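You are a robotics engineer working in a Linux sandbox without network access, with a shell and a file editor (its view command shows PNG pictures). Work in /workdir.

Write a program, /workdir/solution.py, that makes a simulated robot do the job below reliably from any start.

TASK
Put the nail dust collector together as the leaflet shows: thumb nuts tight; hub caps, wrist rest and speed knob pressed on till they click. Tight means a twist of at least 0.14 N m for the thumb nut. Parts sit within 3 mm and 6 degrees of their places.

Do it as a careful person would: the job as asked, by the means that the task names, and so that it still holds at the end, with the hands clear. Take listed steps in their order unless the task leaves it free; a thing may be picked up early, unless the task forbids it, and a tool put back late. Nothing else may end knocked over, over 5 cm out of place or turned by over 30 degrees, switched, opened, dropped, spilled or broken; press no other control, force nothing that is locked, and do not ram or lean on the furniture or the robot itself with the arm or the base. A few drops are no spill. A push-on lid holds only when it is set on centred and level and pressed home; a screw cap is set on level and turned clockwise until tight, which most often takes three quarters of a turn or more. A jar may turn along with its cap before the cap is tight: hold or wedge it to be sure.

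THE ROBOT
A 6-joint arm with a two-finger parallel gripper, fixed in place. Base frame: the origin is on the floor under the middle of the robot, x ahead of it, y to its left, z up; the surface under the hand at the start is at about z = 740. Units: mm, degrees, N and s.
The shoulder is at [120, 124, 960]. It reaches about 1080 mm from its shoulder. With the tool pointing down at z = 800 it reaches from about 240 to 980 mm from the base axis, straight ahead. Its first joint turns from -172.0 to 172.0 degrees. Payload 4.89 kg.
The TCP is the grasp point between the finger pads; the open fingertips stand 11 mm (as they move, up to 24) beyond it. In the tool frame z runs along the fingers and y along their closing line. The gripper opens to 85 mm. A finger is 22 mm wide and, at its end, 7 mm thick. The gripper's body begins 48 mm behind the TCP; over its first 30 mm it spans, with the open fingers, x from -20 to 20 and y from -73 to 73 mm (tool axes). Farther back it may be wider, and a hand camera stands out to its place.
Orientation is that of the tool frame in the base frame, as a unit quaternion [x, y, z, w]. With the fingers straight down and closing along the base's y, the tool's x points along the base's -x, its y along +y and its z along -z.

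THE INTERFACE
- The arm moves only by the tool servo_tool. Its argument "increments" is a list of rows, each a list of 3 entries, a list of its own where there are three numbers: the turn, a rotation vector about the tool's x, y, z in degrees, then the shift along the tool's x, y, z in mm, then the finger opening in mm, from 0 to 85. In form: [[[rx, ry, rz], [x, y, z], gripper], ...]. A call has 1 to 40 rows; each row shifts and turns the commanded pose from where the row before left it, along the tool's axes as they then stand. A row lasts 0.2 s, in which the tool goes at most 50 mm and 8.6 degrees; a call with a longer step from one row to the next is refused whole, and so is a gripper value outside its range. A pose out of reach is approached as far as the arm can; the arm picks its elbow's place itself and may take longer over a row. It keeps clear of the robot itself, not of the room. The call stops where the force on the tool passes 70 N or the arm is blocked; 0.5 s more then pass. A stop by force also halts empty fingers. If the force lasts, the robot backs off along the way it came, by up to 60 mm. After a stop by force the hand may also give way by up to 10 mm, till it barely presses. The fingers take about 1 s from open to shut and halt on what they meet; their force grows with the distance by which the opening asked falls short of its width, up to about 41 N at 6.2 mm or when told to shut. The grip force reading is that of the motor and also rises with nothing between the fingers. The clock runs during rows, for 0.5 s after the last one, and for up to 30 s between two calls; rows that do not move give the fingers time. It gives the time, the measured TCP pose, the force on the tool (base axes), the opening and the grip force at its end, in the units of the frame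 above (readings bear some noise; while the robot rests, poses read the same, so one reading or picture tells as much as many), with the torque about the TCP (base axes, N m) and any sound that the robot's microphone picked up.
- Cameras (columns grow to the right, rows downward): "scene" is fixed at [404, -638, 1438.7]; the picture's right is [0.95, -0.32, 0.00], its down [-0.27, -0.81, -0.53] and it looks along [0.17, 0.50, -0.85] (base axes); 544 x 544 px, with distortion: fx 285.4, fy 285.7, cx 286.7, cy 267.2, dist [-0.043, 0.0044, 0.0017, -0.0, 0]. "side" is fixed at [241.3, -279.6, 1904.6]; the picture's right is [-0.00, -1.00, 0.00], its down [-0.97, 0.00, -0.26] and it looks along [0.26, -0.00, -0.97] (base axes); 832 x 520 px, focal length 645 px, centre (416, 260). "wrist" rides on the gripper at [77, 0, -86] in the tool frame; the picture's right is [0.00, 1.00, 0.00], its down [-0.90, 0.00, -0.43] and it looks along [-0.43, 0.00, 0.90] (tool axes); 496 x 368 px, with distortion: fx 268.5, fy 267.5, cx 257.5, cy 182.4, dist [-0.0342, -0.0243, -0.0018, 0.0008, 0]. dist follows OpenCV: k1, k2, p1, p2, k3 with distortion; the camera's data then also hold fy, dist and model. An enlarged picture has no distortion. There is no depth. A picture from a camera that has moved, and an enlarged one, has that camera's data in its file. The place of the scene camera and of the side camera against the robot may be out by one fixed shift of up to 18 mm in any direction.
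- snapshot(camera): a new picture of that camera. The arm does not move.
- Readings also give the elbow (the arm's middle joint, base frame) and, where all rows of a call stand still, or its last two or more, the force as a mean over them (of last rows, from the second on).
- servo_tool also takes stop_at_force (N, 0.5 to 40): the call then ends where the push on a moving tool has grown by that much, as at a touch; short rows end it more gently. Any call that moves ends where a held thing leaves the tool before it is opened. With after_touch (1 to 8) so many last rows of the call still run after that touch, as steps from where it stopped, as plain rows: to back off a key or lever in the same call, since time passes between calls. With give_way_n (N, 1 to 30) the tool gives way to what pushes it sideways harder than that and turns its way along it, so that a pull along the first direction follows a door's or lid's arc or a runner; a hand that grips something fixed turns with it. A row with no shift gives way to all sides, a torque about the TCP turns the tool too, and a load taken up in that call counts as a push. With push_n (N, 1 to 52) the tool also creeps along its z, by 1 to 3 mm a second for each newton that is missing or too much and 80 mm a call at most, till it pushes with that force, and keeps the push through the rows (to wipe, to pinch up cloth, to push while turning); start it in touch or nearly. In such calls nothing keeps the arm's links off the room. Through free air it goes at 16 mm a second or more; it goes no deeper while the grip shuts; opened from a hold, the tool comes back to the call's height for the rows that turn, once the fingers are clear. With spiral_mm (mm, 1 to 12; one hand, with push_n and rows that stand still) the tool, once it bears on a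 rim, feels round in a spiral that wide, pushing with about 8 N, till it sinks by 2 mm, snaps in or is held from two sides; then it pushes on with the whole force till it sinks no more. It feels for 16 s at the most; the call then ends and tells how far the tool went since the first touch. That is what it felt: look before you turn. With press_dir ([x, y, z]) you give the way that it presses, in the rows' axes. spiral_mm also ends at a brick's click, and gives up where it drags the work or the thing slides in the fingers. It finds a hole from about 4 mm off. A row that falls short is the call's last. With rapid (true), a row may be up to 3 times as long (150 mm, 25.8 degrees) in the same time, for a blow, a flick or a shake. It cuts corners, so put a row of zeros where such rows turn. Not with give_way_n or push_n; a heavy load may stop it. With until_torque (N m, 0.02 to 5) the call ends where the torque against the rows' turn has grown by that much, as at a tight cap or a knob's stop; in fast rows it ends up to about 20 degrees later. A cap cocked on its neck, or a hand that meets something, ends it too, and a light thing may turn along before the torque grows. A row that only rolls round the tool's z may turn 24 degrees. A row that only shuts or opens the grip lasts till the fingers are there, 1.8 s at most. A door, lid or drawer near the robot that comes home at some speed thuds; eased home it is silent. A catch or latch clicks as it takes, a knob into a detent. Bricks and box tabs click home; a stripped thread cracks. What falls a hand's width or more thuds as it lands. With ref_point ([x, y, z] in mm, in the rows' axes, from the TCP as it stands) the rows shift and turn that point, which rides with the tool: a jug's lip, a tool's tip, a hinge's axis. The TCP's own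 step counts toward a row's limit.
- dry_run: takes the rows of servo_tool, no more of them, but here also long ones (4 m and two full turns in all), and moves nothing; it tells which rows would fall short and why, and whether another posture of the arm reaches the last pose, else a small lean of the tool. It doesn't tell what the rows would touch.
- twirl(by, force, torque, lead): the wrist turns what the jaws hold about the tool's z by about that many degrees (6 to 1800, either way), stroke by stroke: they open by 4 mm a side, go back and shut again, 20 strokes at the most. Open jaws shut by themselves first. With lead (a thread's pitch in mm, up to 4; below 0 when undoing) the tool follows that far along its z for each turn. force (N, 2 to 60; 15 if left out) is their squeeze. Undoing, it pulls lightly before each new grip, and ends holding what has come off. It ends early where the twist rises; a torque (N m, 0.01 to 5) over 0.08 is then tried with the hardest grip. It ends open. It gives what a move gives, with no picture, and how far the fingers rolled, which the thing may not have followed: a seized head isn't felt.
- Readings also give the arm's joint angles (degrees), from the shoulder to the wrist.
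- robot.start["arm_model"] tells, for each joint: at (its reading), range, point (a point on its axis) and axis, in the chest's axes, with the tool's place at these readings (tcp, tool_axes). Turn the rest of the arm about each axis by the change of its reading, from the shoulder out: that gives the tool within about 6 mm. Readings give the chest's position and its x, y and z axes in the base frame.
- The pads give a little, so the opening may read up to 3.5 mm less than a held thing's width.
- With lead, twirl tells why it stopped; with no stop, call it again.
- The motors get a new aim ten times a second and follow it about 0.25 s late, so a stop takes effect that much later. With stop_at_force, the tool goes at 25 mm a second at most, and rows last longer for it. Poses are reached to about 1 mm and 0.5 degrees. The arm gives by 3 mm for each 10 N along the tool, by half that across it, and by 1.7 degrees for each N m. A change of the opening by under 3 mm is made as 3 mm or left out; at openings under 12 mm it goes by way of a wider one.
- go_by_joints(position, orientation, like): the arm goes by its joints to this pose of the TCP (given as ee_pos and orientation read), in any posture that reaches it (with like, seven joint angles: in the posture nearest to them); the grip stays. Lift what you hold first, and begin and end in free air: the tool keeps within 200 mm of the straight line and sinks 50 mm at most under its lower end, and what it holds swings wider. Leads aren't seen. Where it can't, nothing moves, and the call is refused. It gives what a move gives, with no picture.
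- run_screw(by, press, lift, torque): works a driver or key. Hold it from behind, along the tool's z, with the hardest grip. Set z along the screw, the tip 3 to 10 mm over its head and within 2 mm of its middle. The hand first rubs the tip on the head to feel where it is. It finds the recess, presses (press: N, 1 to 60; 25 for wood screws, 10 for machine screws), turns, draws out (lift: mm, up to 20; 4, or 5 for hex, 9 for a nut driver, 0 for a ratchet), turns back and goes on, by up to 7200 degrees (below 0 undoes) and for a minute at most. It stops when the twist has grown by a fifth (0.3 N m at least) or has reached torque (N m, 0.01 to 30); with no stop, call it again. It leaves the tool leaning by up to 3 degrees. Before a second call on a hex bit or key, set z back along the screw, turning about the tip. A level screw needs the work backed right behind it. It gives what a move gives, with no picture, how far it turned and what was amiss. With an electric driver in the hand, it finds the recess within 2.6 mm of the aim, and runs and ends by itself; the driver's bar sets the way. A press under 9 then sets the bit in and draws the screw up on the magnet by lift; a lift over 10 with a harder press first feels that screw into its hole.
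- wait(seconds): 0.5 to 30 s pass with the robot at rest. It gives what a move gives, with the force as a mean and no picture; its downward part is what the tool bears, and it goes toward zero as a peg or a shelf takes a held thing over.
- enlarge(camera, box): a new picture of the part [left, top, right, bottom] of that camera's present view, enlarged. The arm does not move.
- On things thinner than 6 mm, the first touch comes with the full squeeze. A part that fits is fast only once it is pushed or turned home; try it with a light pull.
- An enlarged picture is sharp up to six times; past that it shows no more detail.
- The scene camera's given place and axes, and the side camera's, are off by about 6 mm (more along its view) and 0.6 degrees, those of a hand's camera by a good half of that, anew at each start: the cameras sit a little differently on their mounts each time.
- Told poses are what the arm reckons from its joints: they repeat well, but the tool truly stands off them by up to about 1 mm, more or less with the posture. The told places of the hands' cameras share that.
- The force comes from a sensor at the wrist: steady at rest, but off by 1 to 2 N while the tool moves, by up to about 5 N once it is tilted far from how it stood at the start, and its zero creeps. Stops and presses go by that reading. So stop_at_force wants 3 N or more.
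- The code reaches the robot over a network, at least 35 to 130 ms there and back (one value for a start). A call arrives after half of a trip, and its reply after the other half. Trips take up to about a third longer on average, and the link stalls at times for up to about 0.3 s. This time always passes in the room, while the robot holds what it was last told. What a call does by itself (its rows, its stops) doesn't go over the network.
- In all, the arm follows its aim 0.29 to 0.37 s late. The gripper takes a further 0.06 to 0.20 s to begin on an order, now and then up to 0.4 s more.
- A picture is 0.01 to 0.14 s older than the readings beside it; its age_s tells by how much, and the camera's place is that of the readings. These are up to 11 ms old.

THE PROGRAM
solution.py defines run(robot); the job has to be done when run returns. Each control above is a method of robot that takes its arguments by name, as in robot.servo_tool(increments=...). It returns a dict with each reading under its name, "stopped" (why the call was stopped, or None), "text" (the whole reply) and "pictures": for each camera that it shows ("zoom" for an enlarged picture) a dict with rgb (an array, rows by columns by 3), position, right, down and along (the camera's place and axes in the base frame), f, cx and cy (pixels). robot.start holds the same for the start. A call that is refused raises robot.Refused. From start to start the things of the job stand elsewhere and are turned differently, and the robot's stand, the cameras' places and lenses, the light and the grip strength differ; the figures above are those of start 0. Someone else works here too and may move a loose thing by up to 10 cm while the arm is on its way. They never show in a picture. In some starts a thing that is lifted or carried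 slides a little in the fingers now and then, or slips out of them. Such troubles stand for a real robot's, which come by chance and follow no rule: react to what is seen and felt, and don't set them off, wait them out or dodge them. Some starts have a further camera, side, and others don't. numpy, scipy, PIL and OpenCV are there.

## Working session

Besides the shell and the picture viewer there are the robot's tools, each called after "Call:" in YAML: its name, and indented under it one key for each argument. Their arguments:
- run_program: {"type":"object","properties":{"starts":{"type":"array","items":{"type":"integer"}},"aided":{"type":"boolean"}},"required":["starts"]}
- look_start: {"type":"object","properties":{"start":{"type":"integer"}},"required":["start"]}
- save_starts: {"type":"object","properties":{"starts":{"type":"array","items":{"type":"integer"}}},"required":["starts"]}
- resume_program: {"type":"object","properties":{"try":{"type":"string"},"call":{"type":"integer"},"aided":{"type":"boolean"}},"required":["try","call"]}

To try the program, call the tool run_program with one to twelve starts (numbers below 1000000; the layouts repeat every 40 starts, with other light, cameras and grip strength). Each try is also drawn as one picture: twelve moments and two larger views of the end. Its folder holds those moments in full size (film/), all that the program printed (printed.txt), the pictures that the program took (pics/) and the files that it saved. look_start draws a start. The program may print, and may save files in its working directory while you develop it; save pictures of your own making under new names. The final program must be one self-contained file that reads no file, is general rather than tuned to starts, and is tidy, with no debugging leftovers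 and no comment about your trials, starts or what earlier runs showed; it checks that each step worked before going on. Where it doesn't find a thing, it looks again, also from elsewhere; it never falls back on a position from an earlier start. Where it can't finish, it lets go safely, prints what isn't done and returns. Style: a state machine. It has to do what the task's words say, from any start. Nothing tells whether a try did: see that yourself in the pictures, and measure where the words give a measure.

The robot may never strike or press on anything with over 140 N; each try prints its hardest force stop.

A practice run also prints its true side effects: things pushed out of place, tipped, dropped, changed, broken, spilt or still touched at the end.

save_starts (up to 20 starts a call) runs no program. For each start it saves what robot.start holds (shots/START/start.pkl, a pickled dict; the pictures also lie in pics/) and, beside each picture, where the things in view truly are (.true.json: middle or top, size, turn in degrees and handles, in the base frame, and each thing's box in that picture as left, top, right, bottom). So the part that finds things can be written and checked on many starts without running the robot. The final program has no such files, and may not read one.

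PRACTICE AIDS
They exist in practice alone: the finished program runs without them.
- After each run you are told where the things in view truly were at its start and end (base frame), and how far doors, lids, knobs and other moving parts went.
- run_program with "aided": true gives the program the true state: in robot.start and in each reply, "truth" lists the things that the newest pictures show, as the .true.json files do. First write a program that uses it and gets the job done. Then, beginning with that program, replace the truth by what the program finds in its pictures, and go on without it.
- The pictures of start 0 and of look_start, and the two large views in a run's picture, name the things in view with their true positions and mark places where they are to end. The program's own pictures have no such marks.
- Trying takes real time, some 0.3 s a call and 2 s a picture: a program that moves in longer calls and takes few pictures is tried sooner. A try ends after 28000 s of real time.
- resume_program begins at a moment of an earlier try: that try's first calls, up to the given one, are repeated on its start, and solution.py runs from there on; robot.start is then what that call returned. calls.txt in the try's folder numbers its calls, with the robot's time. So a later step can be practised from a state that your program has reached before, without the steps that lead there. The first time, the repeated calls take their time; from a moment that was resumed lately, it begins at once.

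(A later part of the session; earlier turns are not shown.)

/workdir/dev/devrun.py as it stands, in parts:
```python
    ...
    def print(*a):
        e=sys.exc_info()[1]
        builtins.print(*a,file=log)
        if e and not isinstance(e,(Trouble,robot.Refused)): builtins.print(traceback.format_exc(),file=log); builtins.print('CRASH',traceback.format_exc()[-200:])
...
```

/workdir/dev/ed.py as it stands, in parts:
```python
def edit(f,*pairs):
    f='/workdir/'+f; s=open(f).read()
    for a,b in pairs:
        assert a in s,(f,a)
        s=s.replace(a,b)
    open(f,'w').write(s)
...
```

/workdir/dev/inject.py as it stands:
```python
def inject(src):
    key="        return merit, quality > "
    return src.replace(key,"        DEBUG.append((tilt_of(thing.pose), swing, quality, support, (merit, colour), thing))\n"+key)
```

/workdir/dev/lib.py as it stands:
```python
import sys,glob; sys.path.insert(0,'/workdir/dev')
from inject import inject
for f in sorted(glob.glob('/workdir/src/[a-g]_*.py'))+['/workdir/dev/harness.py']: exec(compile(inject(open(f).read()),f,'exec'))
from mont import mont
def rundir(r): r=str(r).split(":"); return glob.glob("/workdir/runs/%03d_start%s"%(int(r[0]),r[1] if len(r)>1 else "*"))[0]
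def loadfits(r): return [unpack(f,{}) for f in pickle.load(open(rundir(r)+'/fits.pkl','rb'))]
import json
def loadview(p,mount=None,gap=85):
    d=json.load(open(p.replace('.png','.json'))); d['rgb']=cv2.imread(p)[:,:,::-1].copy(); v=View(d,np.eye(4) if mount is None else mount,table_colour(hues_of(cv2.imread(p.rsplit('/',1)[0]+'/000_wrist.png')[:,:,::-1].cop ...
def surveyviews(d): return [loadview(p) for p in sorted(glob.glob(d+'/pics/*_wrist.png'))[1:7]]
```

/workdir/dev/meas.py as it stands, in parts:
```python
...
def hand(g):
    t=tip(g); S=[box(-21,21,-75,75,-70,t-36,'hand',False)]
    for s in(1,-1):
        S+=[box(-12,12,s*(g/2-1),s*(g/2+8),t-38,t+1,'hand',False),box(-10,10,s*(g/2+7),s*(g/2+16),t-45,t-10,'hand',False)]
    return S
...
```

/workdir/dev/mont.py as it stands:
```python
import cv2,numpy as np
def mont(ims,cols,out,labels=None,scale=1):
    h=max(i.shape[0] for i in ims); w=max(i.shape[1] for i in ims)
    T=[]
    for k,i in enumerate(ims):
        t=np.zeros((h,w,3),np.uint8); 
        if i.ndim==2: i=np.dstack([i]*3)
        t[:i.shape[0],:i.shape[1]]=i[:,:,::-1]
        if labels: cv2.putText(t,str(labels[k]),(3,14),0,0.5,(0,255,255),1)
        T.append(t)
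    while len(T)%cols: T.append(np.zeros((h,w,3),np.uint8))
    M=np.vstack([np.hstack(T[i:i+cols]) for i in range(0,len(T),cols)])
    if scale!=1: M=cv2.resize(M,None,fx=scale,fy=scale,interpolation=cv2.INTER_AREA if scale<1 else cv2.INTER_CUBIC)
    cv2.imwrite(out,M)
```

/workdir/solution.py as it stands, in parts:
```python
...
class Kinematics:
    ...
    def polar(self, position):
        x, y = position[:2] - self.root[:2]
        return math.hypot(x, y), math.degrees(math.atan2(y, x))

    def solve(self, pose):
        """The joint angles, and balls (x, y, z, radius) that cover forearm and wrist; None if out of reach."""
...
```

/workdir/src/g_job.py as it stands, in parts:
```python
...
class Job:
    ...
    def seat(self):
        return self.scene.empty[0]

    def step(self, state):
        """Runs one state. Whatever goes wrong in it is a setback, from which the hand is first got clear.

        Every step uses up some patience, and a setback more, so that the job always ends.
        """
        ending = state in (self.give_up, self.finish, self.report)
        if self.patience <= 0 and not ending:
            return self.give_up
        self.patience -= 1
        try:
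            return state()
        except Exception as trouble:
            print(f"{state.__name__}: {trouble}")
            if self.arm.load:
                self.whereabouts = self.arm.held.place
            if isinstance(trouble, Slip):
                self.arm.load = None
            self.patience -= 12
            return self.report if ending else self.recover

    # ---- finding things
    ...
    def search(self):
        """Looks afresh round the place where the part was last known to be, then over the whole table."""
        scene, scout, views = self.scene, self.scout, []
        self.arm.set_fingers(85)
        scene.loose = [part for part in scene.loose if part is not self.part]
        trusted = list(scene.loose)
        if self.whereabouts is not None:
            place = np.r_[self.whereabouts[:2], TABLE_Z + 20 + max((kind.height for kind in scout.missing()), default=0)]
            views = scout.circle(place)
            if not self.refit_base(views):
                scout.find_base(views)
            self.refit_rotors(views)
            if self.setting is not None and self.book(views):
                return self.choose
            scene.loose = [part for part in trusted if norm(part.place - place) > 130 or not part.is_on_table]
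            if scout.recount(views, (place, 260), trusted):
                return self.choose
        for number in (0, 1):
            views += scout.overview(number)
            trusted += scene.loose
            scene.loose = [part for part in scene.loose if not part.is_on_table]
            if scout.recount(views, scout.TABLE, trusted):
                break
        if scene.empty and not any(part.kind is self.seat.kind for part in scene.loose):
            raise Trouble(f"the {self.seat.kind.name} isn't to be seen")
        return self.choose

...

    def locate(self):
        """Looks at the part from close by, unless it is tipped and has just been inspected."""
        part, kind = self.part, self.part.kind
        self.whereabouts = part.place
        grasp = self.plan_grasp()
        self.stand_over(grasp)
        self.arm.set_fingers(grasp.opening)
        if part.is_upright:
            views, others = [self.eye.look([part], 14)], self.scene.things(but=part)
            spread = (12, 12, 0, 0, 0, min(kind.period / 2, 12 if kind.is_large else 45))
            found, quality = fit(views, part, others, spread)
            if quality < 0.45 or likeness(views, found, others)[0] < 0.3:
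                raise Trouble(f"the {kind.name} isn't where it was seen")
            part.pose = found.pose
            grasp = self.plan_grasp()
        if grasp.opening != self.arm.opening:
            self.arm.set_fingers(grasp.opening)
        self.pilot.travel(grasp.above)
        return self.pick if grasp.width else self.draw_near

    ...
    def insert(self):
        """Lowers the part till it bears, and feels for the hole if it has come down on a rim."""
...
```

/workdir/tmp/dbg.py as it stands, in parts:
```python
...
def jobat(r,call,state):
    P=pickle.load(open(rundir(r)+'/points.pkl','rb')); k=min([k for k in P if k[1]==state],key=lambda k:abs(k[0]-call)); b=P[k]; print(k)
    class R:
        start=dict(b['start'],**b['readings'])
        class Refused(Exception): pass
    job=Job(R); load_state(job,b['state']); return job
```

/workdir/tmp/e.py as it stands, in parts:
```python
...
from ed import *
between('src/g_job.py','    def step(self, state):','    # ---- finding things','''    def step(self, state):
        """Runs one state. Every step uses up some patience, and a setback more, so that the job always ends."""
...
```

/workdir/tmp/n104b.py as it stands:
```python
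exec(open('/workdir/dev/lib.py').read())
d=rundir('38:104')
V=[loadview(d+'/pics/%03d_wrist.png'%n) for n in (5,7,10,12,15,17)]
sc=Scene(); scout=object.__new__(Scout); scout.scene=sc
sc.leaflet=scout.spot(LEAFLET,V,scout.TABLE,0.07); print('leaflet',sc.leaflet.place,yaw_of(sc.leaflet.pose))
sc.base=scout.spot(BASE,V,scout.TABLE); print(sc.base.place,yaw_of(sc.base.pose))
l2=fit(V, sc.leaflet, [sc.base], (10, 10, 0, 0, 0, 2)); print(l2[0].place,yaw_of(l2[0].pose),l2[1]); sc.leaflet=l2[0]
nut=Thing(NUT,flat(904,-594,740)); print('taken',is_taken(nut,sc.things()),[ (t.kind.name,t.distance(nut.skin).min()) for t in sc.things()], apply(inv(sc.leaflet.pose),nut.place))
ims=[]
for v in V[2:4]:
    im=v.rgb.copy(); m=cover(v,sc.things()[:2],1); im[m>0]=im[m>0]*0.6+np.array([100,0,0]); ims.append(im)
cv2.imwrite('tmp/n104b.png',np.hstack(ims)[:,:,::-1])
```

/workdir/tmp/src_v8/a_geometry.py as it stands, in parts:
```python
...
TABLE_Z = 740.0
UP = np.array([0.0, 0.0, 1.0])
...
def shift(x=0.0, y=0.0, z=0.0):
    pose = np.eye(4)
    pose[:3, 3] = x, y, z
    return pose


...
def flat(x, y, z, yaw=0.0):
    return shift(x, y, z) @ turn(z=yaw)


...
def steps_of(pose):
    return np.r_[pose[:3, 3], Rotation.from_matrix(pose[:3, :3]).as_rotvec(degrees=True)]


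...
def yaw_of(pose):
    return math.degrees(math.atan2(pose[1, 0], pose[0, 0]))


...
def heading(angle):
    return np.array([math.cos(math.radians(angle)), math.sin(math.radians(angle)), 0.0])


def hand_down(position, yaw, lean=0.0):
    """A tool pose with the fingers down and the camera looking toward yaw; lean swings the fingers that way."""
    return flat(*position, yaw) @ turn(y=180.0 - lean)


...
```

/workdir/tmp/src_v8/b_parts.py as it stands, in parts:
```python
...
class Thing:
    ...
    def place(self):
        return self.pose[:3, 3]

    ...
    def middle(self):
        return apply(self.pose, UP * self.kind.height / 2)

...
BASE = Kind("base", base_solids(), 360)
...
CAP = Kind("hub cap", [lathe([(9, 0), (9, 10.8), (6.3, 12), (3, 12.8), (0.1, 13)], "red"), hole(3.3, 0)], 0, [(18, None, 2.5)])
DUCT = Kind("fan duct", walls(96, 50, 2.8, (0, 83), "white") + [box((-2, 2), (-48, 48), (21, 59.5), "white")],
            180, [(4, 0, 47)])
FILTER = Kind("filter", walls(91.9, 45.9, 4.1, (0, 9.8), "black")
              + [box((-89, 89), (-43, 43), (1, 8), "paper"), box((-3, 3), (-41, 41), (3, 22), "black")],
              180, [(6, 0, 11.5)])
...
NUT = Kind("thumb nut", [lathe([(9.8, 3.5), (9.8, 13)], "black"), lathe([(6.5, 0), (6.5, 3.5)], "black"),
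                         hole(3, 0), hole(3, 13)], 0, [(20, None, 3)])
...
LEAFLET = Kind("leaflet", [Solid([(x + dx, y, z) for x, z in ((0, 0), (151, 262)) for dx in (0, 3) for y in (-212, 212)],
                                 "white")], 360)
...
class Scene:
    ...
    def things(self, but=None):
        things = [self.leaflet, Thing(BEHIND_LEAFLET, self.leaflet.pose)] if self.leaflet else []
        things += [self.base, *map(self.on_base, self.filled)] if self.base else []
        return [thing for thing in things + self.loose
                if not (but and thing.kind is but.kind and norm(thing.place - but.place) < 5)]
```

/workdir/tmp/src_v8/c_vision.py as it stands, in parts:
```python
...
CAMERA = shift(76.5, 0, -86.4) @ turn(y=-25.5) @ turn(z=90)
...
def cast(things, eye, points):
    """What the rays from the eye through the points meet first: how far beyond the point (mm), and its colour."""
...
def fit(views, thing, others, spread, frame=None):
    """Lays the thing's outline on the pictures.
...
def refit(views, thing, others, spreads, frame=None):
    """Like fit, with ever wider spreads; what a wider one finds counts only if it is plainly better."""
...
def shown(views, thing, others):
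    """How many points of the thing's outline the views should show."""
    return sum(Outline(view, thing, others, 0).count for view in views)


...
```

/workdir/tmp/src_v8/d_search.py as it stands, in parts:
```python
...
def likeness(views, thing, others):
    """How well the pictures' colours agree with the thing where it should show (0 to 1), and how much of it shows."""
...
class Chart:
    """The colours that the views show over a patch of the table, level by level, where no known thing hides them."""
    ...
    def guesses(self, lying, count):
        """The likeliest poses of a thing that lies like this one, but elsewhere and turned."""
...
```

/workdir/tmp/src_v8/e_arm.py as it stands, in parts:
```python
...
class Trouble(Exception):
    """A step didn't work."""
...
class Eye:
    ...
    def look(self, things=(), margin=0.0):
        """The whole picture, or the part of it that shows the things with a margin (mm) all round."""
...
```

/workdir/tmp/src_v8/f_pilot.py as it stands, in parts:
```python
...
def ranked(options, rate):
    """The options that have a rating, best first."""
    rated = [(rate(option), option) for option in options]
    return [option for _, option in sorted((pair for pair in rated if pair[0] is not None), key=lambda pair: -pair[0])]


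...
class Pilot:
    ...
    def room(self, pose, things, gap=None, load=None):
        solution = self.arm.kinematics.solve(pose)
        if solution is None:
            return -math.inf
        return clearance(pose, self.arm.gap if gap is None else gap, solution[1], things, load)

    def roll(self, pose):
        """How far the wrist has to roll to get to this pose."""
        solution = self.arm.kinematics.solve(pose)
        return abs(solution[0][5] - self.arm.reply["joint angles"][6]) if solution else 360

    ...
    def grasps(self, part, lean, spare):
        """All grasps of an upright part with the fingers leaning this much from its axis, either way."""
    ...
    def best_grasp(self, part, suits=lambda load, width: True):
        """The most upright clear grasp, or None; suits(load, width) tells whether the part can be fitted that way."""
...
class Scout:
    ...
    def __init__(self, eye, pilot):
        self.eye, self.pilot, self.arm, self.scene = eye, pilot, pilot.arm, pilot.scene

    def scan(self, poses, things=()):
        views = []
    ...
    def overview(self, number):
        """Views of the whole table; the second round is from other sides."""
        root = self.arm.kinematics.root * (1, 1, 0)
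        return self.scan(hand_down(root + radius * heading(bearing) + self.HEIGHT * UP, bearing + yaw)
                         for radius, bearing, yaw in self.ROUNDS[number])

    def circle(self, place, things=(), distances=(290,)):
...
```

```bash
cd /workdir && cat >> tmp/n104b.py <<'E'
V2=[loadview(p) for p in sorted(glob.glob(d+'/pics/3[234]?_wrist.png')) if 321<int(p.split('/')[-1][:3])<345]
print(len(V2))
for VV in (V2[:6],V2):
  known=sc.things(); kind=NUT; cell=np.clip(kind.radius / 35 + 2.7, 3, 8)
  chart=Chart(VV,known,*scout.TABLE,cell)
  spread = (2 * cell + 3, 2 * cell + 3, 0, 0, 0, min(kind.period / 2, np.clip(600 / kind.radius, 4, 30)))
  for score,pose in chart.guesses(Thing(kind, shift(z=TABLE_Z)), 12):
    thing,q=fit(VV,Thing(kind,pose),known,spread); print(pose[:2,3].round(),'%.2f q%.2f like%.2f'%(score,q,likeness(VV,thing,known)[0]),thing.place.round())
  print()
E
python tmp/n104b.py | tail -28; grep -n "" runs/038_start96/calls.txt | sed -n '95,200p' | grep -E "enlarge" | cut -d: -f2 | cut -c1-40 | tr '\n' ';'; ls runs/038_start96/pics | grep zoom.png | tr '\n' ' ' | cut -c1-1500
```

```text
taken False [('leaflet', np.float64(67.79096851393871)), ('stand and wall', np.float64(69.86541963524628)), ('base', np.float64(237.2634222658227))] [-2.79435672e+01 -2.84367052e+02 -9.18960980e-05]
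11
[ 914. -902.] 0.48 q0.26 like0.49 [ 918. -914.  740.]
[ 653. -896.] 0.43 q0.39 like0.40 [ 656. -914.  740.]
[785. 283.] 0.39 q0.20 like0.60 [789. 290. 740.]
[848. 283.] 0.39 q0.20 like0.60 [854. 290. 740.]
[ 635. -893.] 0.38 q0.17 like0.18 [ 645. -896.  740.]
[1028.  283.] 0.38 q0.15 like0.56 [1027.  293.  740.]
[830. 283.] 0.37 q0.20 like0.59 [828. 291. 740.]
[755. 283.] 0.37 q0.14 like0.59 [759. 290. 740.]
[803. 283.] 0.37 q0.15 like0.58 [802. 291. 740.]
[884. 283.] 0.37 q0.20 like0.51 [888. 294. 740.]
[866. 283.] 0.36 q0.15 like0.51 [869. 294. 740.]
[491. 283.] 0.36 q0.25 like0.54 [492. 290. 740.]

[ 917. -902.] 0.49 q0.32 like0.62 [ 924. -914.  740.]
[ 653. -896.] 0.43 q0.39 like0.40 [ 656. -914.  740.]
[ 896. -605.] 0.41 q0.47 like0.71 [ 901. -600.  740.]
[ 635. -893.] 0.38 q0.17 like0.18 [ 645. -896.  740.]
[1058.  283.] 0.34 q0.19 like0.58 [1059.  292.  740.]
[1061. -674.] 0.33 q0.00 like0.00 [1061. -674.  740.]
[ 893. -557.] 0.32 q0.00 like0.00 [ 893. -557.  740.]
[ 938. -104.] 0.32 q0.13 like0.11 [942. -96. 740.]
[ 980. -593.] 0.32 q0.06 like0.38 [ 990. -585.  740.]
[ 617. -893.] 0.31 q0.22 like0.14 [ 612. -896.  740.]
[ 566. -368.] 0.31 q0.03 like0.05 [ 561. -369.  740.]
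[1058. -848.] 0.31 q0.00 like0.00 [1058. -848.  740.]

98 229.7 s enlarge;102 235.5 s enlarge;106 242.2 s enlarge;109 247.8 s enlarge;123 287.9 s enlarge;127 295.1 s enlarge;131 301.6 s enlarge;146 336.5 s enlarge;148 339.8 s enlarge;150 343.0 s enlarge;152 350.3 s enlarge;154 353.8 s enlarge;157 364.5 s enlarge;161 371.0 s enlarge;176 406.5 s enlarge;178 409.7 s enlarge;180 413.0 s enlarge;182 420.4 s enlarge;184 423.9 s enlarge;187 436.3 s enlarge;191 442.9 s enlarge;020_zoom.png 022_zoom.png 025_zoom.png 028_zoom.png 030_zoom.png 034_zoom.png 039_zoom.png 043_zoom.png 051_zoom.png 056_zoom.png 061_zoom.png 065_zoom.png 073_zoom.png 078_zoom.png 083_zoom.png 087_zoom.png 097_zoom.png 102_zoom.png 106_zoom.png 111_zoom.png 119_zoom.png 124_zoom.png 128_zoom.png 132_zoom.png 147_zoom.png 152_zoom.png 156_zoom.png 173_zoom.png 175_zoom.png 177_zoom.png 180_zoom.png 182_zoom.png 185_zoom.png 190_zoom.png 206_zoom.png 208_zoom.png 210_zoom.png 213_zoom.png 215_zoom.png 218_zoom.png 223_zoom.png 239_zoom.png 241_zoom.png 243_zoom.png 245_zoom.png 248_zoom.png 251_zoom.png 255_zoom.png 271_zoom.png 273_zoom.png 276_zoom.png 278_zoom.png 280_zoom.png 283_zoom.png 288_zoom.png 304_zoom.png 306_zoom.png 308_zoom.png 310_zoom.png 312_zoom.png 315_zoom.png 320_zoom.png 336_zoom.png 338_zoom.png 340_zoom.png 342_zoom.png 344_zoom.png 347_zoom.png 352_zoom.png 367_zoom.png 370_zoom.png 372_zoom.png 374_zoom.png 376_zoom.png 379_zoom.png 383_zoom.png 399_zoom.png 401_zoom.png 403_zoom.png 405_zoom.png 408_zoom.png 411_zoom.png 430_zoom.png 432_zoom.png 434_zoom.png 436_zoom.png 438_zoom.png 440_zoom.png 443_zoom.png 447_zoom.png 450_zoom.png 462_zoom.png 466_zoom.png 470_zoom.png 473_zoom.png 480_zoom.png 485_zoom.png 489_zoom.png 492_zoom.png 499_zoom.png 503_zoom.png 507_zoom.png 516_zoom.png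 520_zoom.png 523_zoom.png 530_zoom.png 534_zoom.png 538_zoom.png 541_zoom.png 551_zoom.png 555_zoom.png 560_zoom.png 563_zoom.png 572_zoom.png 576_zoom.png 580_z
```

View /workdir/runs/038_start96/film.png

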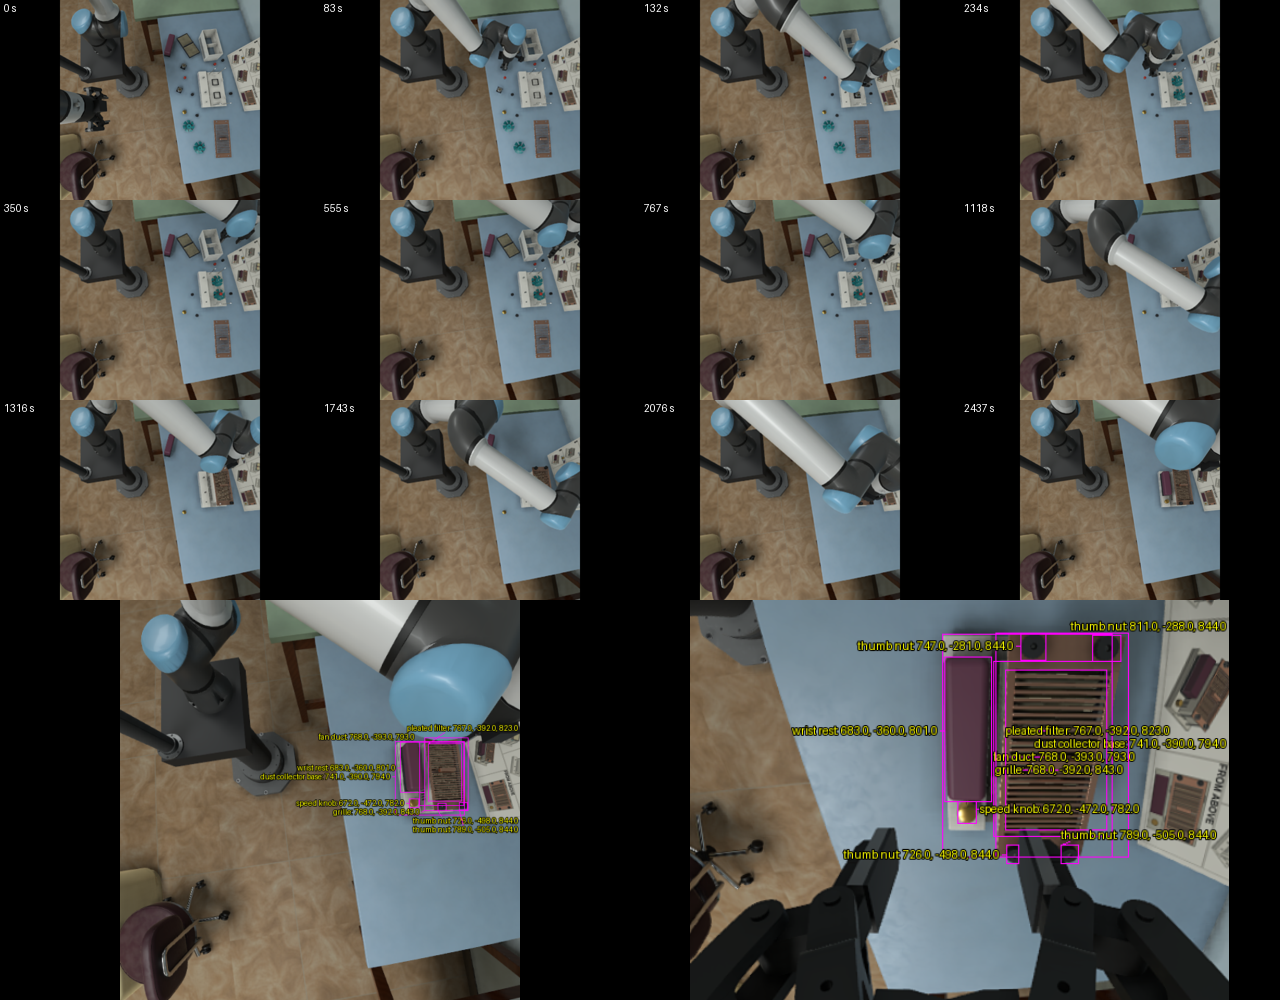

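```bash
cd /workdir && cat > tmp/n96.py <<'E'
exec(open('/workdir/dev/lib.py').read())
d=rundir('38:96'); out=[]
for n in (119,124,128,132,147,152,156,185,190,223,352,383,411,443,447,450):
    im=cv2.imread(d+'/pics/%03d_zoom.png'%n); im=cv2.resize(im,(300,222)); cv2.putText(im,str(n),(3,15),0,0.5,(0,255,255)); out.append(im)
cv2.imwrite('tmp/n96.png',np.vstack([np.hstack(out[i:i+4]) for i in range(0,len(out),4)]))
E
python tmp/n96.py
```

```text
(no output)
```

View /workdir/tmp/n96.png

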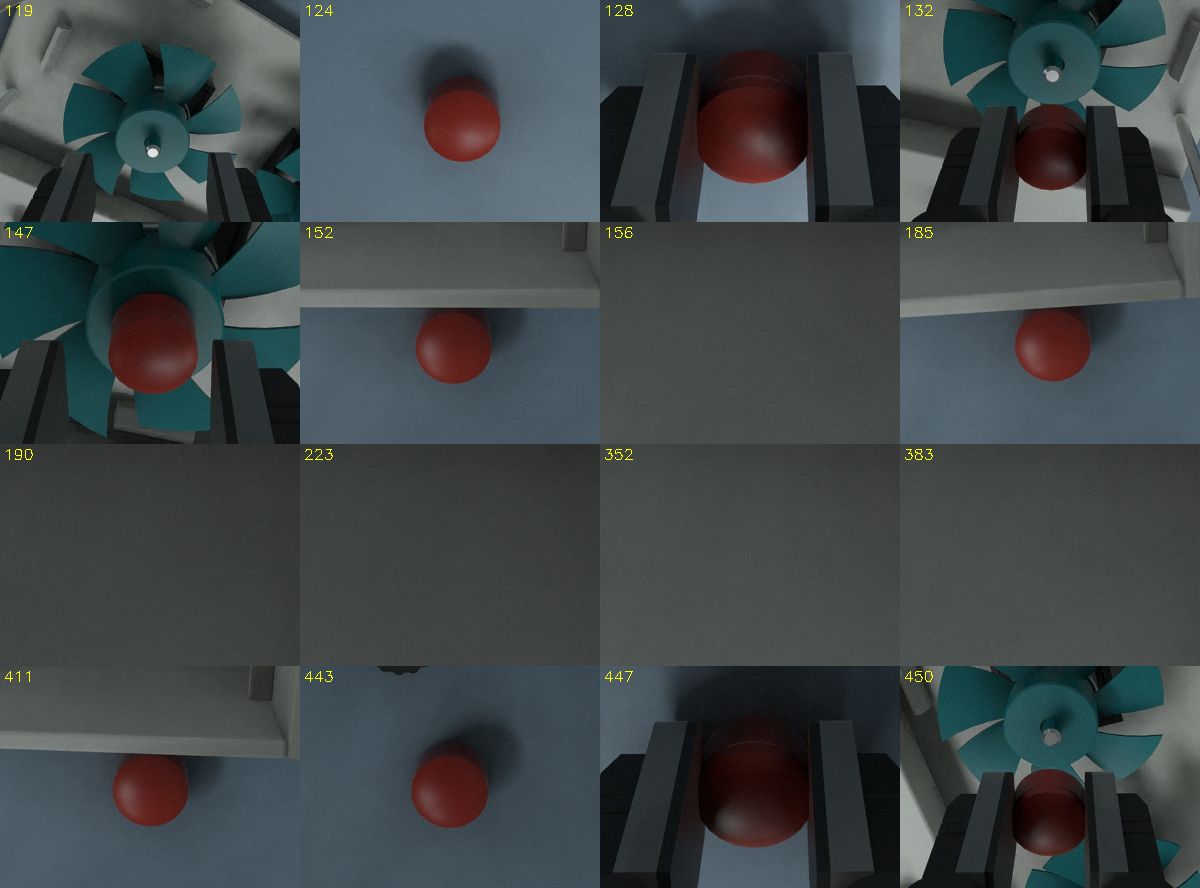

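```bash
cd /workdir && sed -n '/^class Pilot/,/^class Scout/p' src/f_pilot.py; cat tmp/dbg.py | head -30
```

```text
class Pilot:
    """Finds clear ways for the arm, and poses for the hand."""

    def __init__(self, arm, scene):
        self.arm, self.scene, self.random = arm, scene, np.random.default_rng(0)

    def room(self, pose, things, gap=None, load=None):
        solution = self.arm.kinematics.solve(pose)
        if solution is None:
            return -math.inf
        return clearance(pose, self.arm.gap if gap is None else gap, solution[1], things, load)

    def roll(self, pose):
        """How far the wrist has to roll to get to this pose."""
        solution = self.arm.kinematics.solve(pose)
        return abs(solution[0][5] - self.arm.reply["joint angles"][6]) if solution else 360

    def corners(self, goal):
        """Ways to the goal as lists of corners: straight, else over the top, else drawn in toward the robot too."""
        yield [goal]
        ends = (self.arm.aim, goal)
        top = max(pose[2, 3] for pose in ends)
        for inward in (0, 40, -60, 120, 250):
            for height in np.arange(top, max(top + 1, TABLE_Z + 440), 35):
                way = []
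                for pose in ends:
                    radius, bearing = self.arm.kinematics.polar(pose[:3, 3])
                    back = min(inward, max(0, radius - 450)) * heading(bearing)
                    way.append(shift(*(UP * (height - pose[2, 3]) - back)) @ pose)
                yield way + [goal]

    def travel(self, goal):
        arm, things = self.arm, self.scene.things()
        ends = (arm.aim, goal)
        least = [self.room(pose, things, load=arm.load) for pose in ends]

        def is_clear(pose):
            needed = min(15, *(room - 1 + 0.2 * norm(pose[:2, 3] - end[:2, 3]) for room, end in zip(least, ends)))
            room = self.room(pose, things, load=arm.load)
            return room > -math.inf and room >= needed

        for way in self.corners(goal) if least[1] > -math.inf else ():
            legs = [arm.between(a, b, 22 if arm.load else 32) for a, b in zip([ends[0], *way], way)]
            if all(is_clear(pose) for leg in legs for pose in leg[::-1]):
                poses = [pose for leg in legs for pose in (*leg, leg[-1])]
                stopped = arm.send(arm.rows(poses) + arm.still(1))
                if stopped:
                    raise Trouble(f"the arm was stopped on its way ({stopped})")
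                return
        raise Trouble("there is no clear way for the arm")

    def rise(self, height, **options):
        """Goes up by this much; where the arm is at full stretch, toward the robot too. Returns why it stopped short."""
        pose, kinematics = self.arm.pose, self.arm.kinematics
        inward = -heading(kinematics.polar(pose[:3, 3])[1])
        goals = [shift(*(height * UP + back * inward)) @ pose for back in (0, 3, 6, 12, 25, 50, 100)]
        goal = next((goal for goal in goals if kinematics.solve(goal)), goals[0])
        return self.arm.slide(goal, stride=max(5, height / 6), **options)

    def back_out(self, **options):
        """Draws leaning fingers back the way they came, if they would catch on something straight above."""
        pose, things = self.arm.pose, self.scene.things()
        up, back = (min(self.room(shift(*length * way) @ pose, things) for length in (8, 16, 28, 45))
                    for way in (UP, -pose[:3, 2]))
        return up < min(back, 2.5) - 0.5 and self.arm.slide(pose @ shift(z=-45), stride=4, **options)

    def grasps(self, part, lean, spare):
        """All grasps of an upright part with the fingers leaning this much from its axis, either way."""
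        for width, closing, height in part.kind.grips:
            yaws = np.arange(0, 360, 15 if lean < 30 else 5) if closing is None else (closing + 90, closing + 270)
            for yaw, sign in itertools.product(yaws, (1, -1) if lean else (1,)):
                toward_corner = min(6, 0.4 * lean)
                touch = UP * (height + (11 - toward_corner) * math.sin(math.radians(lean)))
                pose = hand_down(touch, yaw, sign * lean) @ shift(x=-sign * toward_corner, z=-tip_length(width))
                yield Grasp(part.pose @ pose, width, max(14, width + spare), lean, part.kind.height + 12)

    def odd_grasps(self, part, lean, spare):
        """The same for a part that is tipped. Fingers that come from across its axis may also take it by its ends.

        The wrist rest is then taken squarely and with the very tips, which have to come out from under it later.
        """
        kind = part.kind
        holds = [(width, closing, 4 + (min(height, 16) if lean > 90 else height), 0)
                 for width, closing, height in (*kind.grips, *kind.spare_grips)]
        holds += [(kind.height, None, kind.height / 2, 90)] if lean == 90 and kind not in (MOTOR, DUCT) else []
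        for (width, closing, height, roll), sign in itertools.product(holds, (1, -1)):
            for yaw in range(0, 360, 15) if closing is None else (closing + 90, closing + 270):
                aim = part.pose @ hand_down(UP * height, yaw, sign * lean) @ turn(z=roll)
                depths, flaw = (6, 3, 0.5), 10 * norm(aim[2, 1]) + roll / 20
                if roll and kind is REST:
                    depths, flaw = (-7,), flaw + 40 * norm(aim[:3, 2] @ part.pose[:3, 0])
                for depth, aside in itertools.product(depths, (0, 6, -6)) if tilt_of(aim) > 132 else ():
                    pose = aim @ shift(x=aside, z=depth - tip_length(width))
                    if lowest_of_hand(pose, width) > TABLE_Z + 2:
                        yield Grasp(pose, width, np.clip(width + spare, 14, 85), lean, min(kind.radius, 30) + kind.height + 12,
                                    flaw + 0.5 * abs(aside) - depth)

    def rate(self, grasp, things):
        """Higher for more room and less rolling of the wrist; None if the hand can't get there."""
        kinematics, room = self.arm.kinematics, 12
        if not kinematics.solve(shift(*3 * heading(kinematics.polar(grasp.pose[:3, 3])[1])) @ grasp.pose):
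            return None
        for pose in (grasp.pose, grasp.above, shift(z=20) @ grasp.pose):
            room = min(room, self.room(pose, things, grasp.opening))
            if room <= 2.5:
                return None
        return room - self.roll(grasp.pose) / 60 - grasp.flaw

    def is_handy(self, part):
        """Whether upright fingers will get at the part however far the collector has grown."""
        things = self.scene.finished()
        return any(self.rate(grasp, things) is not None for grasp in self.grasps(part, 0, 10))

    def best_grasp(self, part, suits=lambda load, width: True):
        """The most upright clear grasp, or None; suits(load, width) tells whether the part can be fitted that way."""
        things = self.scene.things(but=part)
        grasps = self.grasps if part.is_upright else self.odd_grasps
        leans = (0, 8, 15, 22, 30, 35, 38, 41, 45) if part.is_upright else range(0, 181, 15)
        for lean, spare in itertools.product(leans, (18, 10)):
            for grasp in ranked(grasps(part, lean, spare), lambda grasp: self.rate(grasp, things)):
                if (self.room(grasp.pose, [part], grasp.opening) > 0.5 if lean or not part.is_upright
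                        else suits(Thing(part.kind, inv(grasp.pose) @ part.pose), grasp.width)):
                    return grasp
        return None

    def tight_grasp(self, part):
        """For a part that is hemmed in: a grasp that may brush past things, not the same one each time; or None."""
        things = self.scene.things(but=part)

        def rate(grasp):
            room = 2.5
            for back in (0, 12, 28, 48):
                room = min(room, self.room(grasp.pose @ shift(z=-back), things, grasp.opening))
                if room < -1.5:
                    return None
            return room - grasp.flaw / 8 + self.random.uniform(0, 0.7)

        grasps = (replace(grasp, approach=grasp.approach + 40)
                  for lean in range(0, 181, 15) for grasp in self.odd_grasps(part, lean, 6))
        return next((grasp for grasp in ranked(grasps, rate) if self.room(grasp.above, things, grasp.opening) > 4
                     and self.room(grasp.pose, [part], grasp.opening) > 0.5), None)

    def best_press(self, part):
        """Where the shut fingers can press on top of the part; or None."""
        things, top = self.scene.things(but=part), part.place + (part.kind.height + tip_length(0)) * UP
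        touches = [Grasp(hand_down(top, yaw), 0, 0, 0, 20) for yaw in range(0, 360, 15)]
        return next(iter(ranked(touches, lambda touch: self.rate(touch, things))), None)

    def best_touch(self, part):
        """Where the shut fingers can press on the near slats of the grille, to draw it nearer; or None."""
        things, polar = self.scene.things(but=part), self.arm.kinematics.polar
        spot = min(apply(part.pose, GRILLE_SLATS), key=lambda spot: polar(spot)[0])
        for lean in (15, 25, 35, 45):
            touches = [Grasp(hand_down(spot, polar(spot)[1] + yaw + 90 - 90 * sign, sign * lean)
                             @ shift(x=-11 * sign, z=-tip_length(0)), 0, 0, lean, 30)
                       for yaw in range(-30, 31, 15) for sign in (1, -1)]
            for touch in ranked(touches, lambda touch: self.rate(touch, things)):
                if self.best_pull(part, touch.pose) is not None:
                    return touch
        return None

    def best_pull(self, part, tool):
        """The shift by which the hand draws the part nearer and keeps it clear of other things; or None."""
        things, bearing = self.scene.things(but=part), self.arm.kinematics.polar(part.place)[1]

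        def rate(pull):
            room = min(min(self.room(pose @ tool, things, 0),
                           *(thing.distance(apply(pose, part.skin)).min() for thing in things))
                       for pose in (shift(*pull / 2), shift(*pull)))
            return min(room, 12) - pull @ heading(bearing) / 5 if room > 2.5 else None

        pulls = [-length * heading(bearing + angle) for length in (70, 45, 25) for angle in range(-45, 46, 15)]
        return next(iter(ranked(pulls, rate)), None)

    def best_setting(self, target, load, width, hover):
        """The load's pose at the target, turned so that the hand has most room; None if it has none."""
        things = self.scene.things()

        def rate(pose):
            tool = pose @ inv(load.pose)
            room = min(self.room(shift(z=z) @ tool, things, width + 6) for z in (0, hover))
            return min(room, 12) - self.roll(tool) / 60 if room > -5 else None

        poses = [target @ turn(z=yaw) for yaw in np.arange(0, 359, load.kind.period if load.kind.period >= 90 else 15)]
        return next(iter(ranked(poses, rate)), None)

    def free_spot(self, part, tool, width):
        """Where on the table the hand, holding the part so, can set it down well within reach; or None."""
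        things = self.scene.finished() + [other for other in self.scene.loose if other is not part]
        table = ConvexHull(np.vstack([thing.skin for thing in self.scene.homes])[:, :2]).equations
        spots = np.array([(x, y, TABLE_Z) for x in range(300, 900, 20) for y in range(-800, 400, 20)])
        spots = spots[[480 < self.arm.kinematics.polar(spot)[0] < 860 for spot in spots]]
        spots = spots[np.argsort(norm(spots - part.place, axis=1))]
        space = np.min([thing.distance(spots + 2 * UP) for thing in things], axis=0) - part.kind.high[:2].min()
        space[(spots[:, :2] @ table[:, :2].T + table[:, 2]).max(1) > -part.kind.high[:2].min()] = 0
        homes = [(home.place, yaw_of(home.pose) - yaw_of(part.pose) + yaw)
                 for home in self.scene.homes if home.kind is part.kind for yaw in (0, 180)]
        levels = [righting(part, tool, width + 12, most) for most in ((50,) if part.is_upright else (70, 60, 50, 35))]
        levels = [level for level in levels[:-1] if apply(level, part.skin)[:, 2].min() < 9] + levels[-1:]
        for level, margin in itertools.product(levels, (30, 12, 6) if part.is_upright else (45, 20, 8)):
            places = itertools.product(spots[space > margin][:150], (0, 30, -30, 60, -60, 90, -90, 135, -135, 180))
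            for spot, yaw in itertools.chain(places, homes):
                move = flat(*spot, yaw) @ level
                outline, hand = apply(move, part.skin), move @ tool
                poses = (hand, hand @ shift(z=-40), shift(z=100) @ hand @ shift(z=-40))
                if ((outline[:, :2] @ table[:, :2].T + table[:, 2]).max() < 0.1 * part.kind.radius
                        and all(map(self.arm.kinematics.solve, poses))
                        and all(thing.distance(outline).min() > margin for thing in things)
                        and all(self.room(pose, things, width + 12) > 7 for pose in poses)
                        and self.is_handy(Thing(part.kind, flat(*spot, yaw_of(move @ part.pose))))):
                    return hand
        return None


class Scout:
exec(open('/workdir/dev/lib.py').read())
def jobat(r,call,state):
    P=pickle.load(open(rundir(r)+'/points.pkl','rb')); k=min([k for k in P if k[1]==state],key=lambda k:abs(k[0]-call)); b=P[k]; print(k)
    class R:
        start=dict(b['start'],**b['readings'])
        class Refused(Exception): pass
    job=Job(R); load_state(job,b['state']); return job
```

```bash
cd /workdir && grep -n "def steps_of" -A5 src/a_geometry.py && python - <<'E'
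import sys; sys.path.insert(0,'/workdir/dev')
from ed import edit
edit('src/f_pilot.py',
('''    """Finds clear ways for the arm, and poses for the hand."""

    def __init__(self, arm, scene):
        self.arm, self.scene, self.random = arm, scene, np.random.default_rng(0)
''','''    """Finds clear ways for the arm, and poses for the hand. failed holds the poses of grasps that led to a setback."""

    def __init__(self, arm, scene):
        self.arm, self.scene, self.random, self.failed = arm, scene, np.random.default_rng(0), []
'''),
('''        """Higher for more room and less rolling of the wrist; None if the hand can't get there."""''',
 '''        """Higher for more room, less rolling of the wrist and fewer failures; None if the hand can't get there."""'''),
('''        return room - self.roll(grasp.pose) / 60 - grasp.flaw
''','''        failures = sum(norm(steps_of(inv(pose) @ grasp.pose) / np.repeat((10, 20), 3)) < 1 for pose in self.failed)
        return room - self.roll(grasp.pose) / 60 - grasp.flaw - 3 * failures
'''),
('''        for lean, spare in itertools.product(leans, (18, 10)):
            for grasp in ranked(grasps(part, lean, spare), lambda grasp: self.rate(grasp, things)):
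''','''
        def rate(grasp):
            rating = self.rate(grasp, things)
            if rating is None or not part.is_upright:
                return rating
            is_hidden = cast(things, (grasp.pose @ CAMERA)[:3, 3], part.middle[None])[0][0] < -15
            return rating - 6 * is_hidden

        for lean, spare in itertools.product(leans, (18, 10)):
            for grasp in ranked(grasps(part, lean, spare), rate):
'''),
('''        self.eye, self.pilot, self.arm, self.scene = eye, pilot, pilot.arm, pilot.scene
''','''        self.eye, self.pilot, self.arm, self.scene = eye, pilot, pilot.arm, pilot.scene
        self.rounds_made = set()
'''),
('''        """Views of the whole table; the second round is from other sides."""
        root = self.arm.kinematics.root * (1, 1, 0)
        return self.scan(hand_down(root + radius * heading(bearing) + self.HEIGHT * UP, bearing + yaw)
                         for radius, bearing, yaw in self.ROUNDS[number])
''','''        """Views of the whole table; the second round is from other sides, and a repeated one from other places."""
        root, stands = self.arm.kinematics.root * (1, 1, 0), np.array(self.ROUNDS[number], float)
        if number in self.rounds_made:
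            stands[:, 0] *= self.pilot.random.uniform(0.9, 1, len(stands))
            stands[:, 1:] += self.pilot.random.uniform(-1, 1, (len(stands), 2)) * (9, 20)
        self.rounds_made.add(number)
        return self.scan(hand_down(root + radius * heading(bearing) + self.HEIGHT * UP, bearing + yaw)
                         for radius, bearing, yaw in stands)
'''))
edit('src/g_job.py',
('''            if isinstance(trouble, Slip):
                self.arm.load = None
''','''            if isinstance(trouble, Slip):
                self.arm.load = None
            elif self.grasp:
                self.pilot.failed.append(self.grasp.pose)
'''),
('''            raise Trouble(f"the {self.seat.kind.name} isn't to be seen")
''','''            self.patience -= 30
            raise Trouble(f"the {self.seat.kind.name} isn't to be seen")
'''),
('''        """Looks at the part from close by, unless it is tipped and has just been inspected."""
        part, kind = self.part, self.part.kind
''','''        """Looks at the part from close by, unless it is tipped and has just been inspected."""
        part, kind, others = self.part, self.part.kind, self.scene.things(but=self.part)
'''),
('''        if part.is_upright:
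            views, others = [self.eye.look([part], 14)], self.scene.things(but=part)
''','''        views = self.close_up(part, 14)
        if views:
'''),
('''    def locate(self):
''','''    def close_up(self, part, margin):
        """A close view of an upright part, in a list that is empty if other things hide the part."""
        views = [self.eye.look([part], margin)] if part.is_upright else []
        return views if shown(views, part, self.scene.things(but=part)) >= 20 else []

    def locate(self):
'''),
('''        if part.is_upright:
            spreads = [(play, 1, 0, 0, 0, min(1.5 * play, part.kind.period)) for play in (1, 4)]
            found, quality = refit([self.eye.look([part], 6)], found, self.scene.things(but=part), spreads,
                                   flat(*found.place, yaw_of(arm.pose)))
''','''        views = self.close_up(part, 6)
        if views:
            spreads = [(play, 1, 0, 0, 0, min(1.5 * play, part.kind.period)) for play in (1, 4)]
            found, quality = refit(views, found, self.scene.things(but=part), spreads, flat(*found.place, yaw_of(arm.pose)))
'''))
E
python build.py final; sed -n 1,60p dev/harness.py | cut -c1-200 | grep -n "def load_state" -A12; cat dev/inject.py | cut -c1-160 | head -20
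```

```text
48:def steps_of(pose):
49-    return np.r_[pose[:3, 3], Rotation.from_matrix(pose[:3, :3]).as_rotvec(degrees=True)]
50-
51-
52-def apply(pose, points):
53-    return np.asarray(points, float) @ pose[:3, :3].T + pose[:3, 3]
built 1975 lines
def inject(src):
    key="        return merit, quality > "
    return src.replace(key,"        DEBUG.append((tilt_of(thing.pose), swing, quality, support, (merit, colour), thing))\n"+key)
```

```bash
cd /workdir && cat > tmp/t_hid.py <<'E'
exec(open('/workdir/tmp/dbg.py').read())
import collections
F=loadfits('37:1115'); print(F[0].keys() if isinstance(F[0],dict) else len(F[0]))
C=collections.defaultdict(list)
for r in ('37:1115','37:1059','37:1007'):
    for f in loadfits(r):
        if f.get('state') in ('locate','pick') : C[f['state'],f['thing'].kind.name].append(shown(f['views'],f['thing'],f['others']))
for k,v in sorted(C.items()): print(k,len(v),min(v),int(np.median(v)))
E
timeout 200 python tmp/t_hid.py 2>&1 | tail -22; grep -n "FITS" dev/*.py | cut -c1-260 | head
```

```text
dict_keys(['views', 'thing', 'others', 'spread', 'frame', 'result', 'q', 'truth', 'call', 'state'])
('locate', 'fan duct') 4 406 427
('locate', 'fan motor') 9 182 226
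('locate', 'fan rotor') 6 325 333
('locate', 'filter') 3 350 380
('locate', 'grille') 5 197 209
('locate', 'hub cap') 7 86 87
('locate', 'speed knob') 3 105 106
('locate', 'thumb nut') 12 112 115
('locate', 'wrist rest') 3 146 148
('pick', 'fan duct') 6 297 315
('pick', 'fan motor') 11 135 155
('pick', 'fan rotor') 12 269 277
('pick', 'filter') 5 268 279
('pick', 'grille') 10 167 173
('pick', 'hub cap') 8 94 97
('pick', 'speed knob') 5 106 117
('pick', 'thumb nut') 24 125 140
('pick', 'wrist rest') 3 115 118
dev/devrun.py:40:    pickle.dump(SETTLES,open('settles.pkl','wb')); pickle.dump(points,open('points.pkl','wb')); pickle.dump(FITS,open('fits.pkl','wb')); pickle.dump(searches,open('searches.pkl','wb')); pickle.dump(spy.history,open('history.pkl','wb'))
dev/harness.py:54:DEBUG=[]; FITS=[]; SPY=[None]; QUIET=('survey','inventory','search','find_base'); SETTLES=[]
dev/harness.py:61:    if SPY[1] not in QUIET: print('   fit%d %s %s q=%.2f moved %s %s %.2fs'%(len(FITS),t.kind.name,fmt(t.pose),q,steps_of(inv(thing.pose)@t.pose).round(1),tr,time.time()-t0))
dev/harness.py:62:    if SPY[1] not in QUIET: FITS.append(pack(dict(views=list(views),thing=thing,others=list(others),spread=spread,frame=frame,result=t,q=q,truth=spy.truth,call=spy.n,state=SPY[1] if len(SPY)>1 else '')))
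```

```bash
cd /workdir && cat > tmp/t_hid2.py <<'E'
exec(open('/workdir/tmp/dbg.py').read())
job=jobat('37:1115',30,'locate'); sc=job.scene
if not hasattr(job.pilot,'failed'): job.pilot.failed=[]
print([ (p.kind.name) for p in sc.loose][:3], type(job.pilot.failed))
# the layout of start 96: cap beside the duct
sc.base=Thing(BASE,flat(740,-392,740,-95)); sc.leaflet=Thing(LEAFLET,flat(960,-300,740,0))
cap=Thing(CAP,flat(805,-214,740)); sc.loose=[Thing(DUCT,flat(782,-85,740,-90)),cap,Thing(NUT,flat(870,-193,740)),Thing(FILTER,flat(641,-39,740,111))]
for i in range(4):
    t=time.time(); g=job.pilot.best_grasp(cap); things=sc.things(but=cap)
    print(round(yaw_of(g.pose)),g.lean,g.opening,cast(things,(g.pose@CAMERA)[:3,3],cap.middle[None])[0].round(1),job.pilot.rate(g,things),round(time.time()-t,2)); job.pilot.failed.append(g.pose)
job.scout.rounds_made={0,1}
job.scout.scan=lambda poses,things=():[ (job.pilot.room(p,sc.things())>15) for p in poses]
for i in range(4): print(sum(job.scout.overview(0)),sum(job.scout.overview(1)))
job.scout.rounds_made=set(); print(sum(job.scout.overview(0)),sum(job.scout.overview(1)))
E
timeout 200 python tmp/t_hid2.py 2>&1 | tail -22
```

```text
(26, 'locate')
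['fan duct', 'grille', 'filter'] <class 'list'>
90 0 36 [-61.5] 3.741938979800626 0.03
90 0 36 [-61.5] 0.7419389798006262 0.02
90 0 36 [-61.5] -2.258061020199374 0.02
90 0 36 [-61.5] -5.258061020199374 0.02
6 5
6 5
6 6
6 5
6 5
```

```bash
cd /workdir && python - <<'E'
import sys; sys.path.insert(0,'/workdir/dev')
from ed import edit
edit('src/f_pilot.py',
('''        failures = sum(norm(steps_of(inv(pose) @ grasp.pose) / np.repeat((10, 20), 3)) < 1 for pose in self.failed)
''',''),
('''        if not kinematics.solve(shift(*3 * heading(kinematics.polar(grasp.pose[:3, 3])[1])) @ grasp.pose):
''','''        failures = sum(norm(steps_of(inv(pose) @ grasp.pose) / np.repeat((10, 20), 3)) < 1 for pose in self.failed)
        if failures > 2 or not kinematics.solve(shift(*3 * heading(kinematics.polar(grasp.pose[:3, 3])[1])) @ grasp.pose):
'''),
('''None if the hand can't get there."""
        kinematics, room''','''None if the grasp is of no use."""
        kinematics, room'''))
edit('src/g_job.py',('>= 20 else []','>= 30 else []'))
E
sed -i 's/range(4):\n    t=/range(9):\n    t=/; 0,/for i in range(4):/s//for i in range(9):/' tmp/t_hid2.py; timeout 200 python tmp/t_hid2.py 2>&1 | tail -15; python build.py final; diff tmp/final_v5.py solution.py
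```

```text
['fan duct', 'grille', 'filter'] <class 'list'>
90 0 36 [-61.5] 3.741938979800626 0.03
90 0 36 [-61.5] 0.7419389798006262 0.03
90 0 36 [-61.5] -2.258061020199374 0.03
-105 8 36 [10.1] -1.0500220364638846 0.1
-105 8 36 [10.1] -4.050022036463885 0.1
-105 8 36 [10.1] -7.050022036463885 0.1
-75 15 36 [11.3] 1.5485749318536843 0.21
120 15 36 [8.1] 0.38466166350800357 0.22
-75 15 36 [11.3] -1.4514250681463157 0.22
6 5
6 5
6 6
6 5
6 5
built 1975 lines
1151c1151
<     """Finds clear ways for the arm, and poses for the hand."""
---
>     """Finds clear ways for the arm, and poses for the hand. failed holds the poses of grasps that led to a setback."""
1154c1154
<         self.arm, self.scene, self.random = arm, scene, np.random.default_rng(0)
---
>         self.arm, self.scene, self.random, self.failed = arm, scene, np.random.default_rng(0), []
1248c1248
<         """Higher for more room and less rolling of the wrist; None if the hand can't get there."""
---
>         """Higher for more room, less rolling of the wrist and fewer failures; None if the grasp is of no use."""
1250c1250,1251
<         if not kinematics.solve(shift(*3 * heading(kinematics.polar(grasp.pose[:3, 3])[1])) @ grasp.pose):
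---
>         failures = sum(norm(steps_of(inv(pose) @ grasp.pose) / np.repeat((10, 20), 3)) < 1 for pose in self.failed)
>         if failures > 2 or not kinematics.solve(shift(*3 * heading(kinematics.polar(grasp.pose[:3, 3])[1])) @ grasp.pose):
1256c1257
<         return room - self.roll(grasp.pose) / 60 - grasp.flaw
---
>         return room - self.roll(grasp.pose) / 60 - grasp.flaw - 3 * failures
1267a1269,1276
> 
>         def rate(grasp):
>             rating = self.rate(grasp, things)
>             if rating is None or not part.is_upright:
>                 return rating
>             is_hidden = cast(things, (grasp.pose @ CAMERA)[:3, 3], part.middle[None])[0][0] < -15
>             return rating - 6 * is_hidden
> 
1269c1278
<             for grasp in ranked(grasps(part, lean, spare), lambda grasp: self.rate(grasp, things)):
---
>             for grasp in ranked(grasps(part, lean, spare), rate):
1373a1383
>         self.rounds_made = set()
1385,1386c1395,1400
<         """Views of the whole table; the second round is from other sides."""
<         root = self.arm.kinematics.root * (1, 1, 0)
---
>         """Views of the whole table; the second round is from other sides, and a repeated one from other places."""
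>         root, stands = self.arm.kinematics.root * (1, 1, 0), np.array(self.ROUNDS[number], float)
>         if number in self.rounds_made:
>             stands[:, 0] *= self.pilot.random.uniform(0.9, 1, len(stands))
>             stands[:, 1:] += self.pilot.random.uniform(-1, 1, (len(stands), 2)) * (9, 20)
>         self.rounds_made.add(number)
1388c1402
<                          for radius, bearing, yaw in self.ROUNDS[number])
---
>                          for radius, bearing, yaw in stands)
1508a1523,1524
>             elif self.grasp:
>                 self.pilot.failed.append(self.grasp.pose)
1576a1593
>             self.patience -= 30
1672a1690,1694
>     def close_up(self, part, margin):
>         """A close view of an upright part, in a list that is empty if other things hide the part."""
>         views = [self.eye.look([part], margin)] if part.is_upright else []
>         return views if shown(views, part, self.scene.things(but=part)) >= 30 else []
> 
1675c1697
<         part, kind = self.part, self.part.kind
---
>         part, kind, others = self.part, self.part.kind, self.scene.things(but=self.part)
1680,1681c1702,1703
<         if part.is_upright:
<             views, others = [self.eye.look([part], 14)], self.scene.things(but=part)
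---
>         views = self.close_up(part, 14)
>         if views:
1711c1733,1734
<         if part.is_upright:
---
>         views = self.close_up(part, 6)
>         if views:
1713,1714c1736
<             found, quality = refit([self.eye.look([part], 6)], found, self.scene.things(but=part), spreads,
<                                    flat(*found.place, yaw_of(arm.pose)))
---
>             found, quality = refit(views, found, self.scene.things(but=part), spreads, flat(*found.place, yaw_of(arm.pose)))
```

```bash
cd /workdir && cp solution.py tmp/final_v6.py && rm -rf tmp/src_v9 && cp -r src tmp/src_v9
```

```text
(no output)
```

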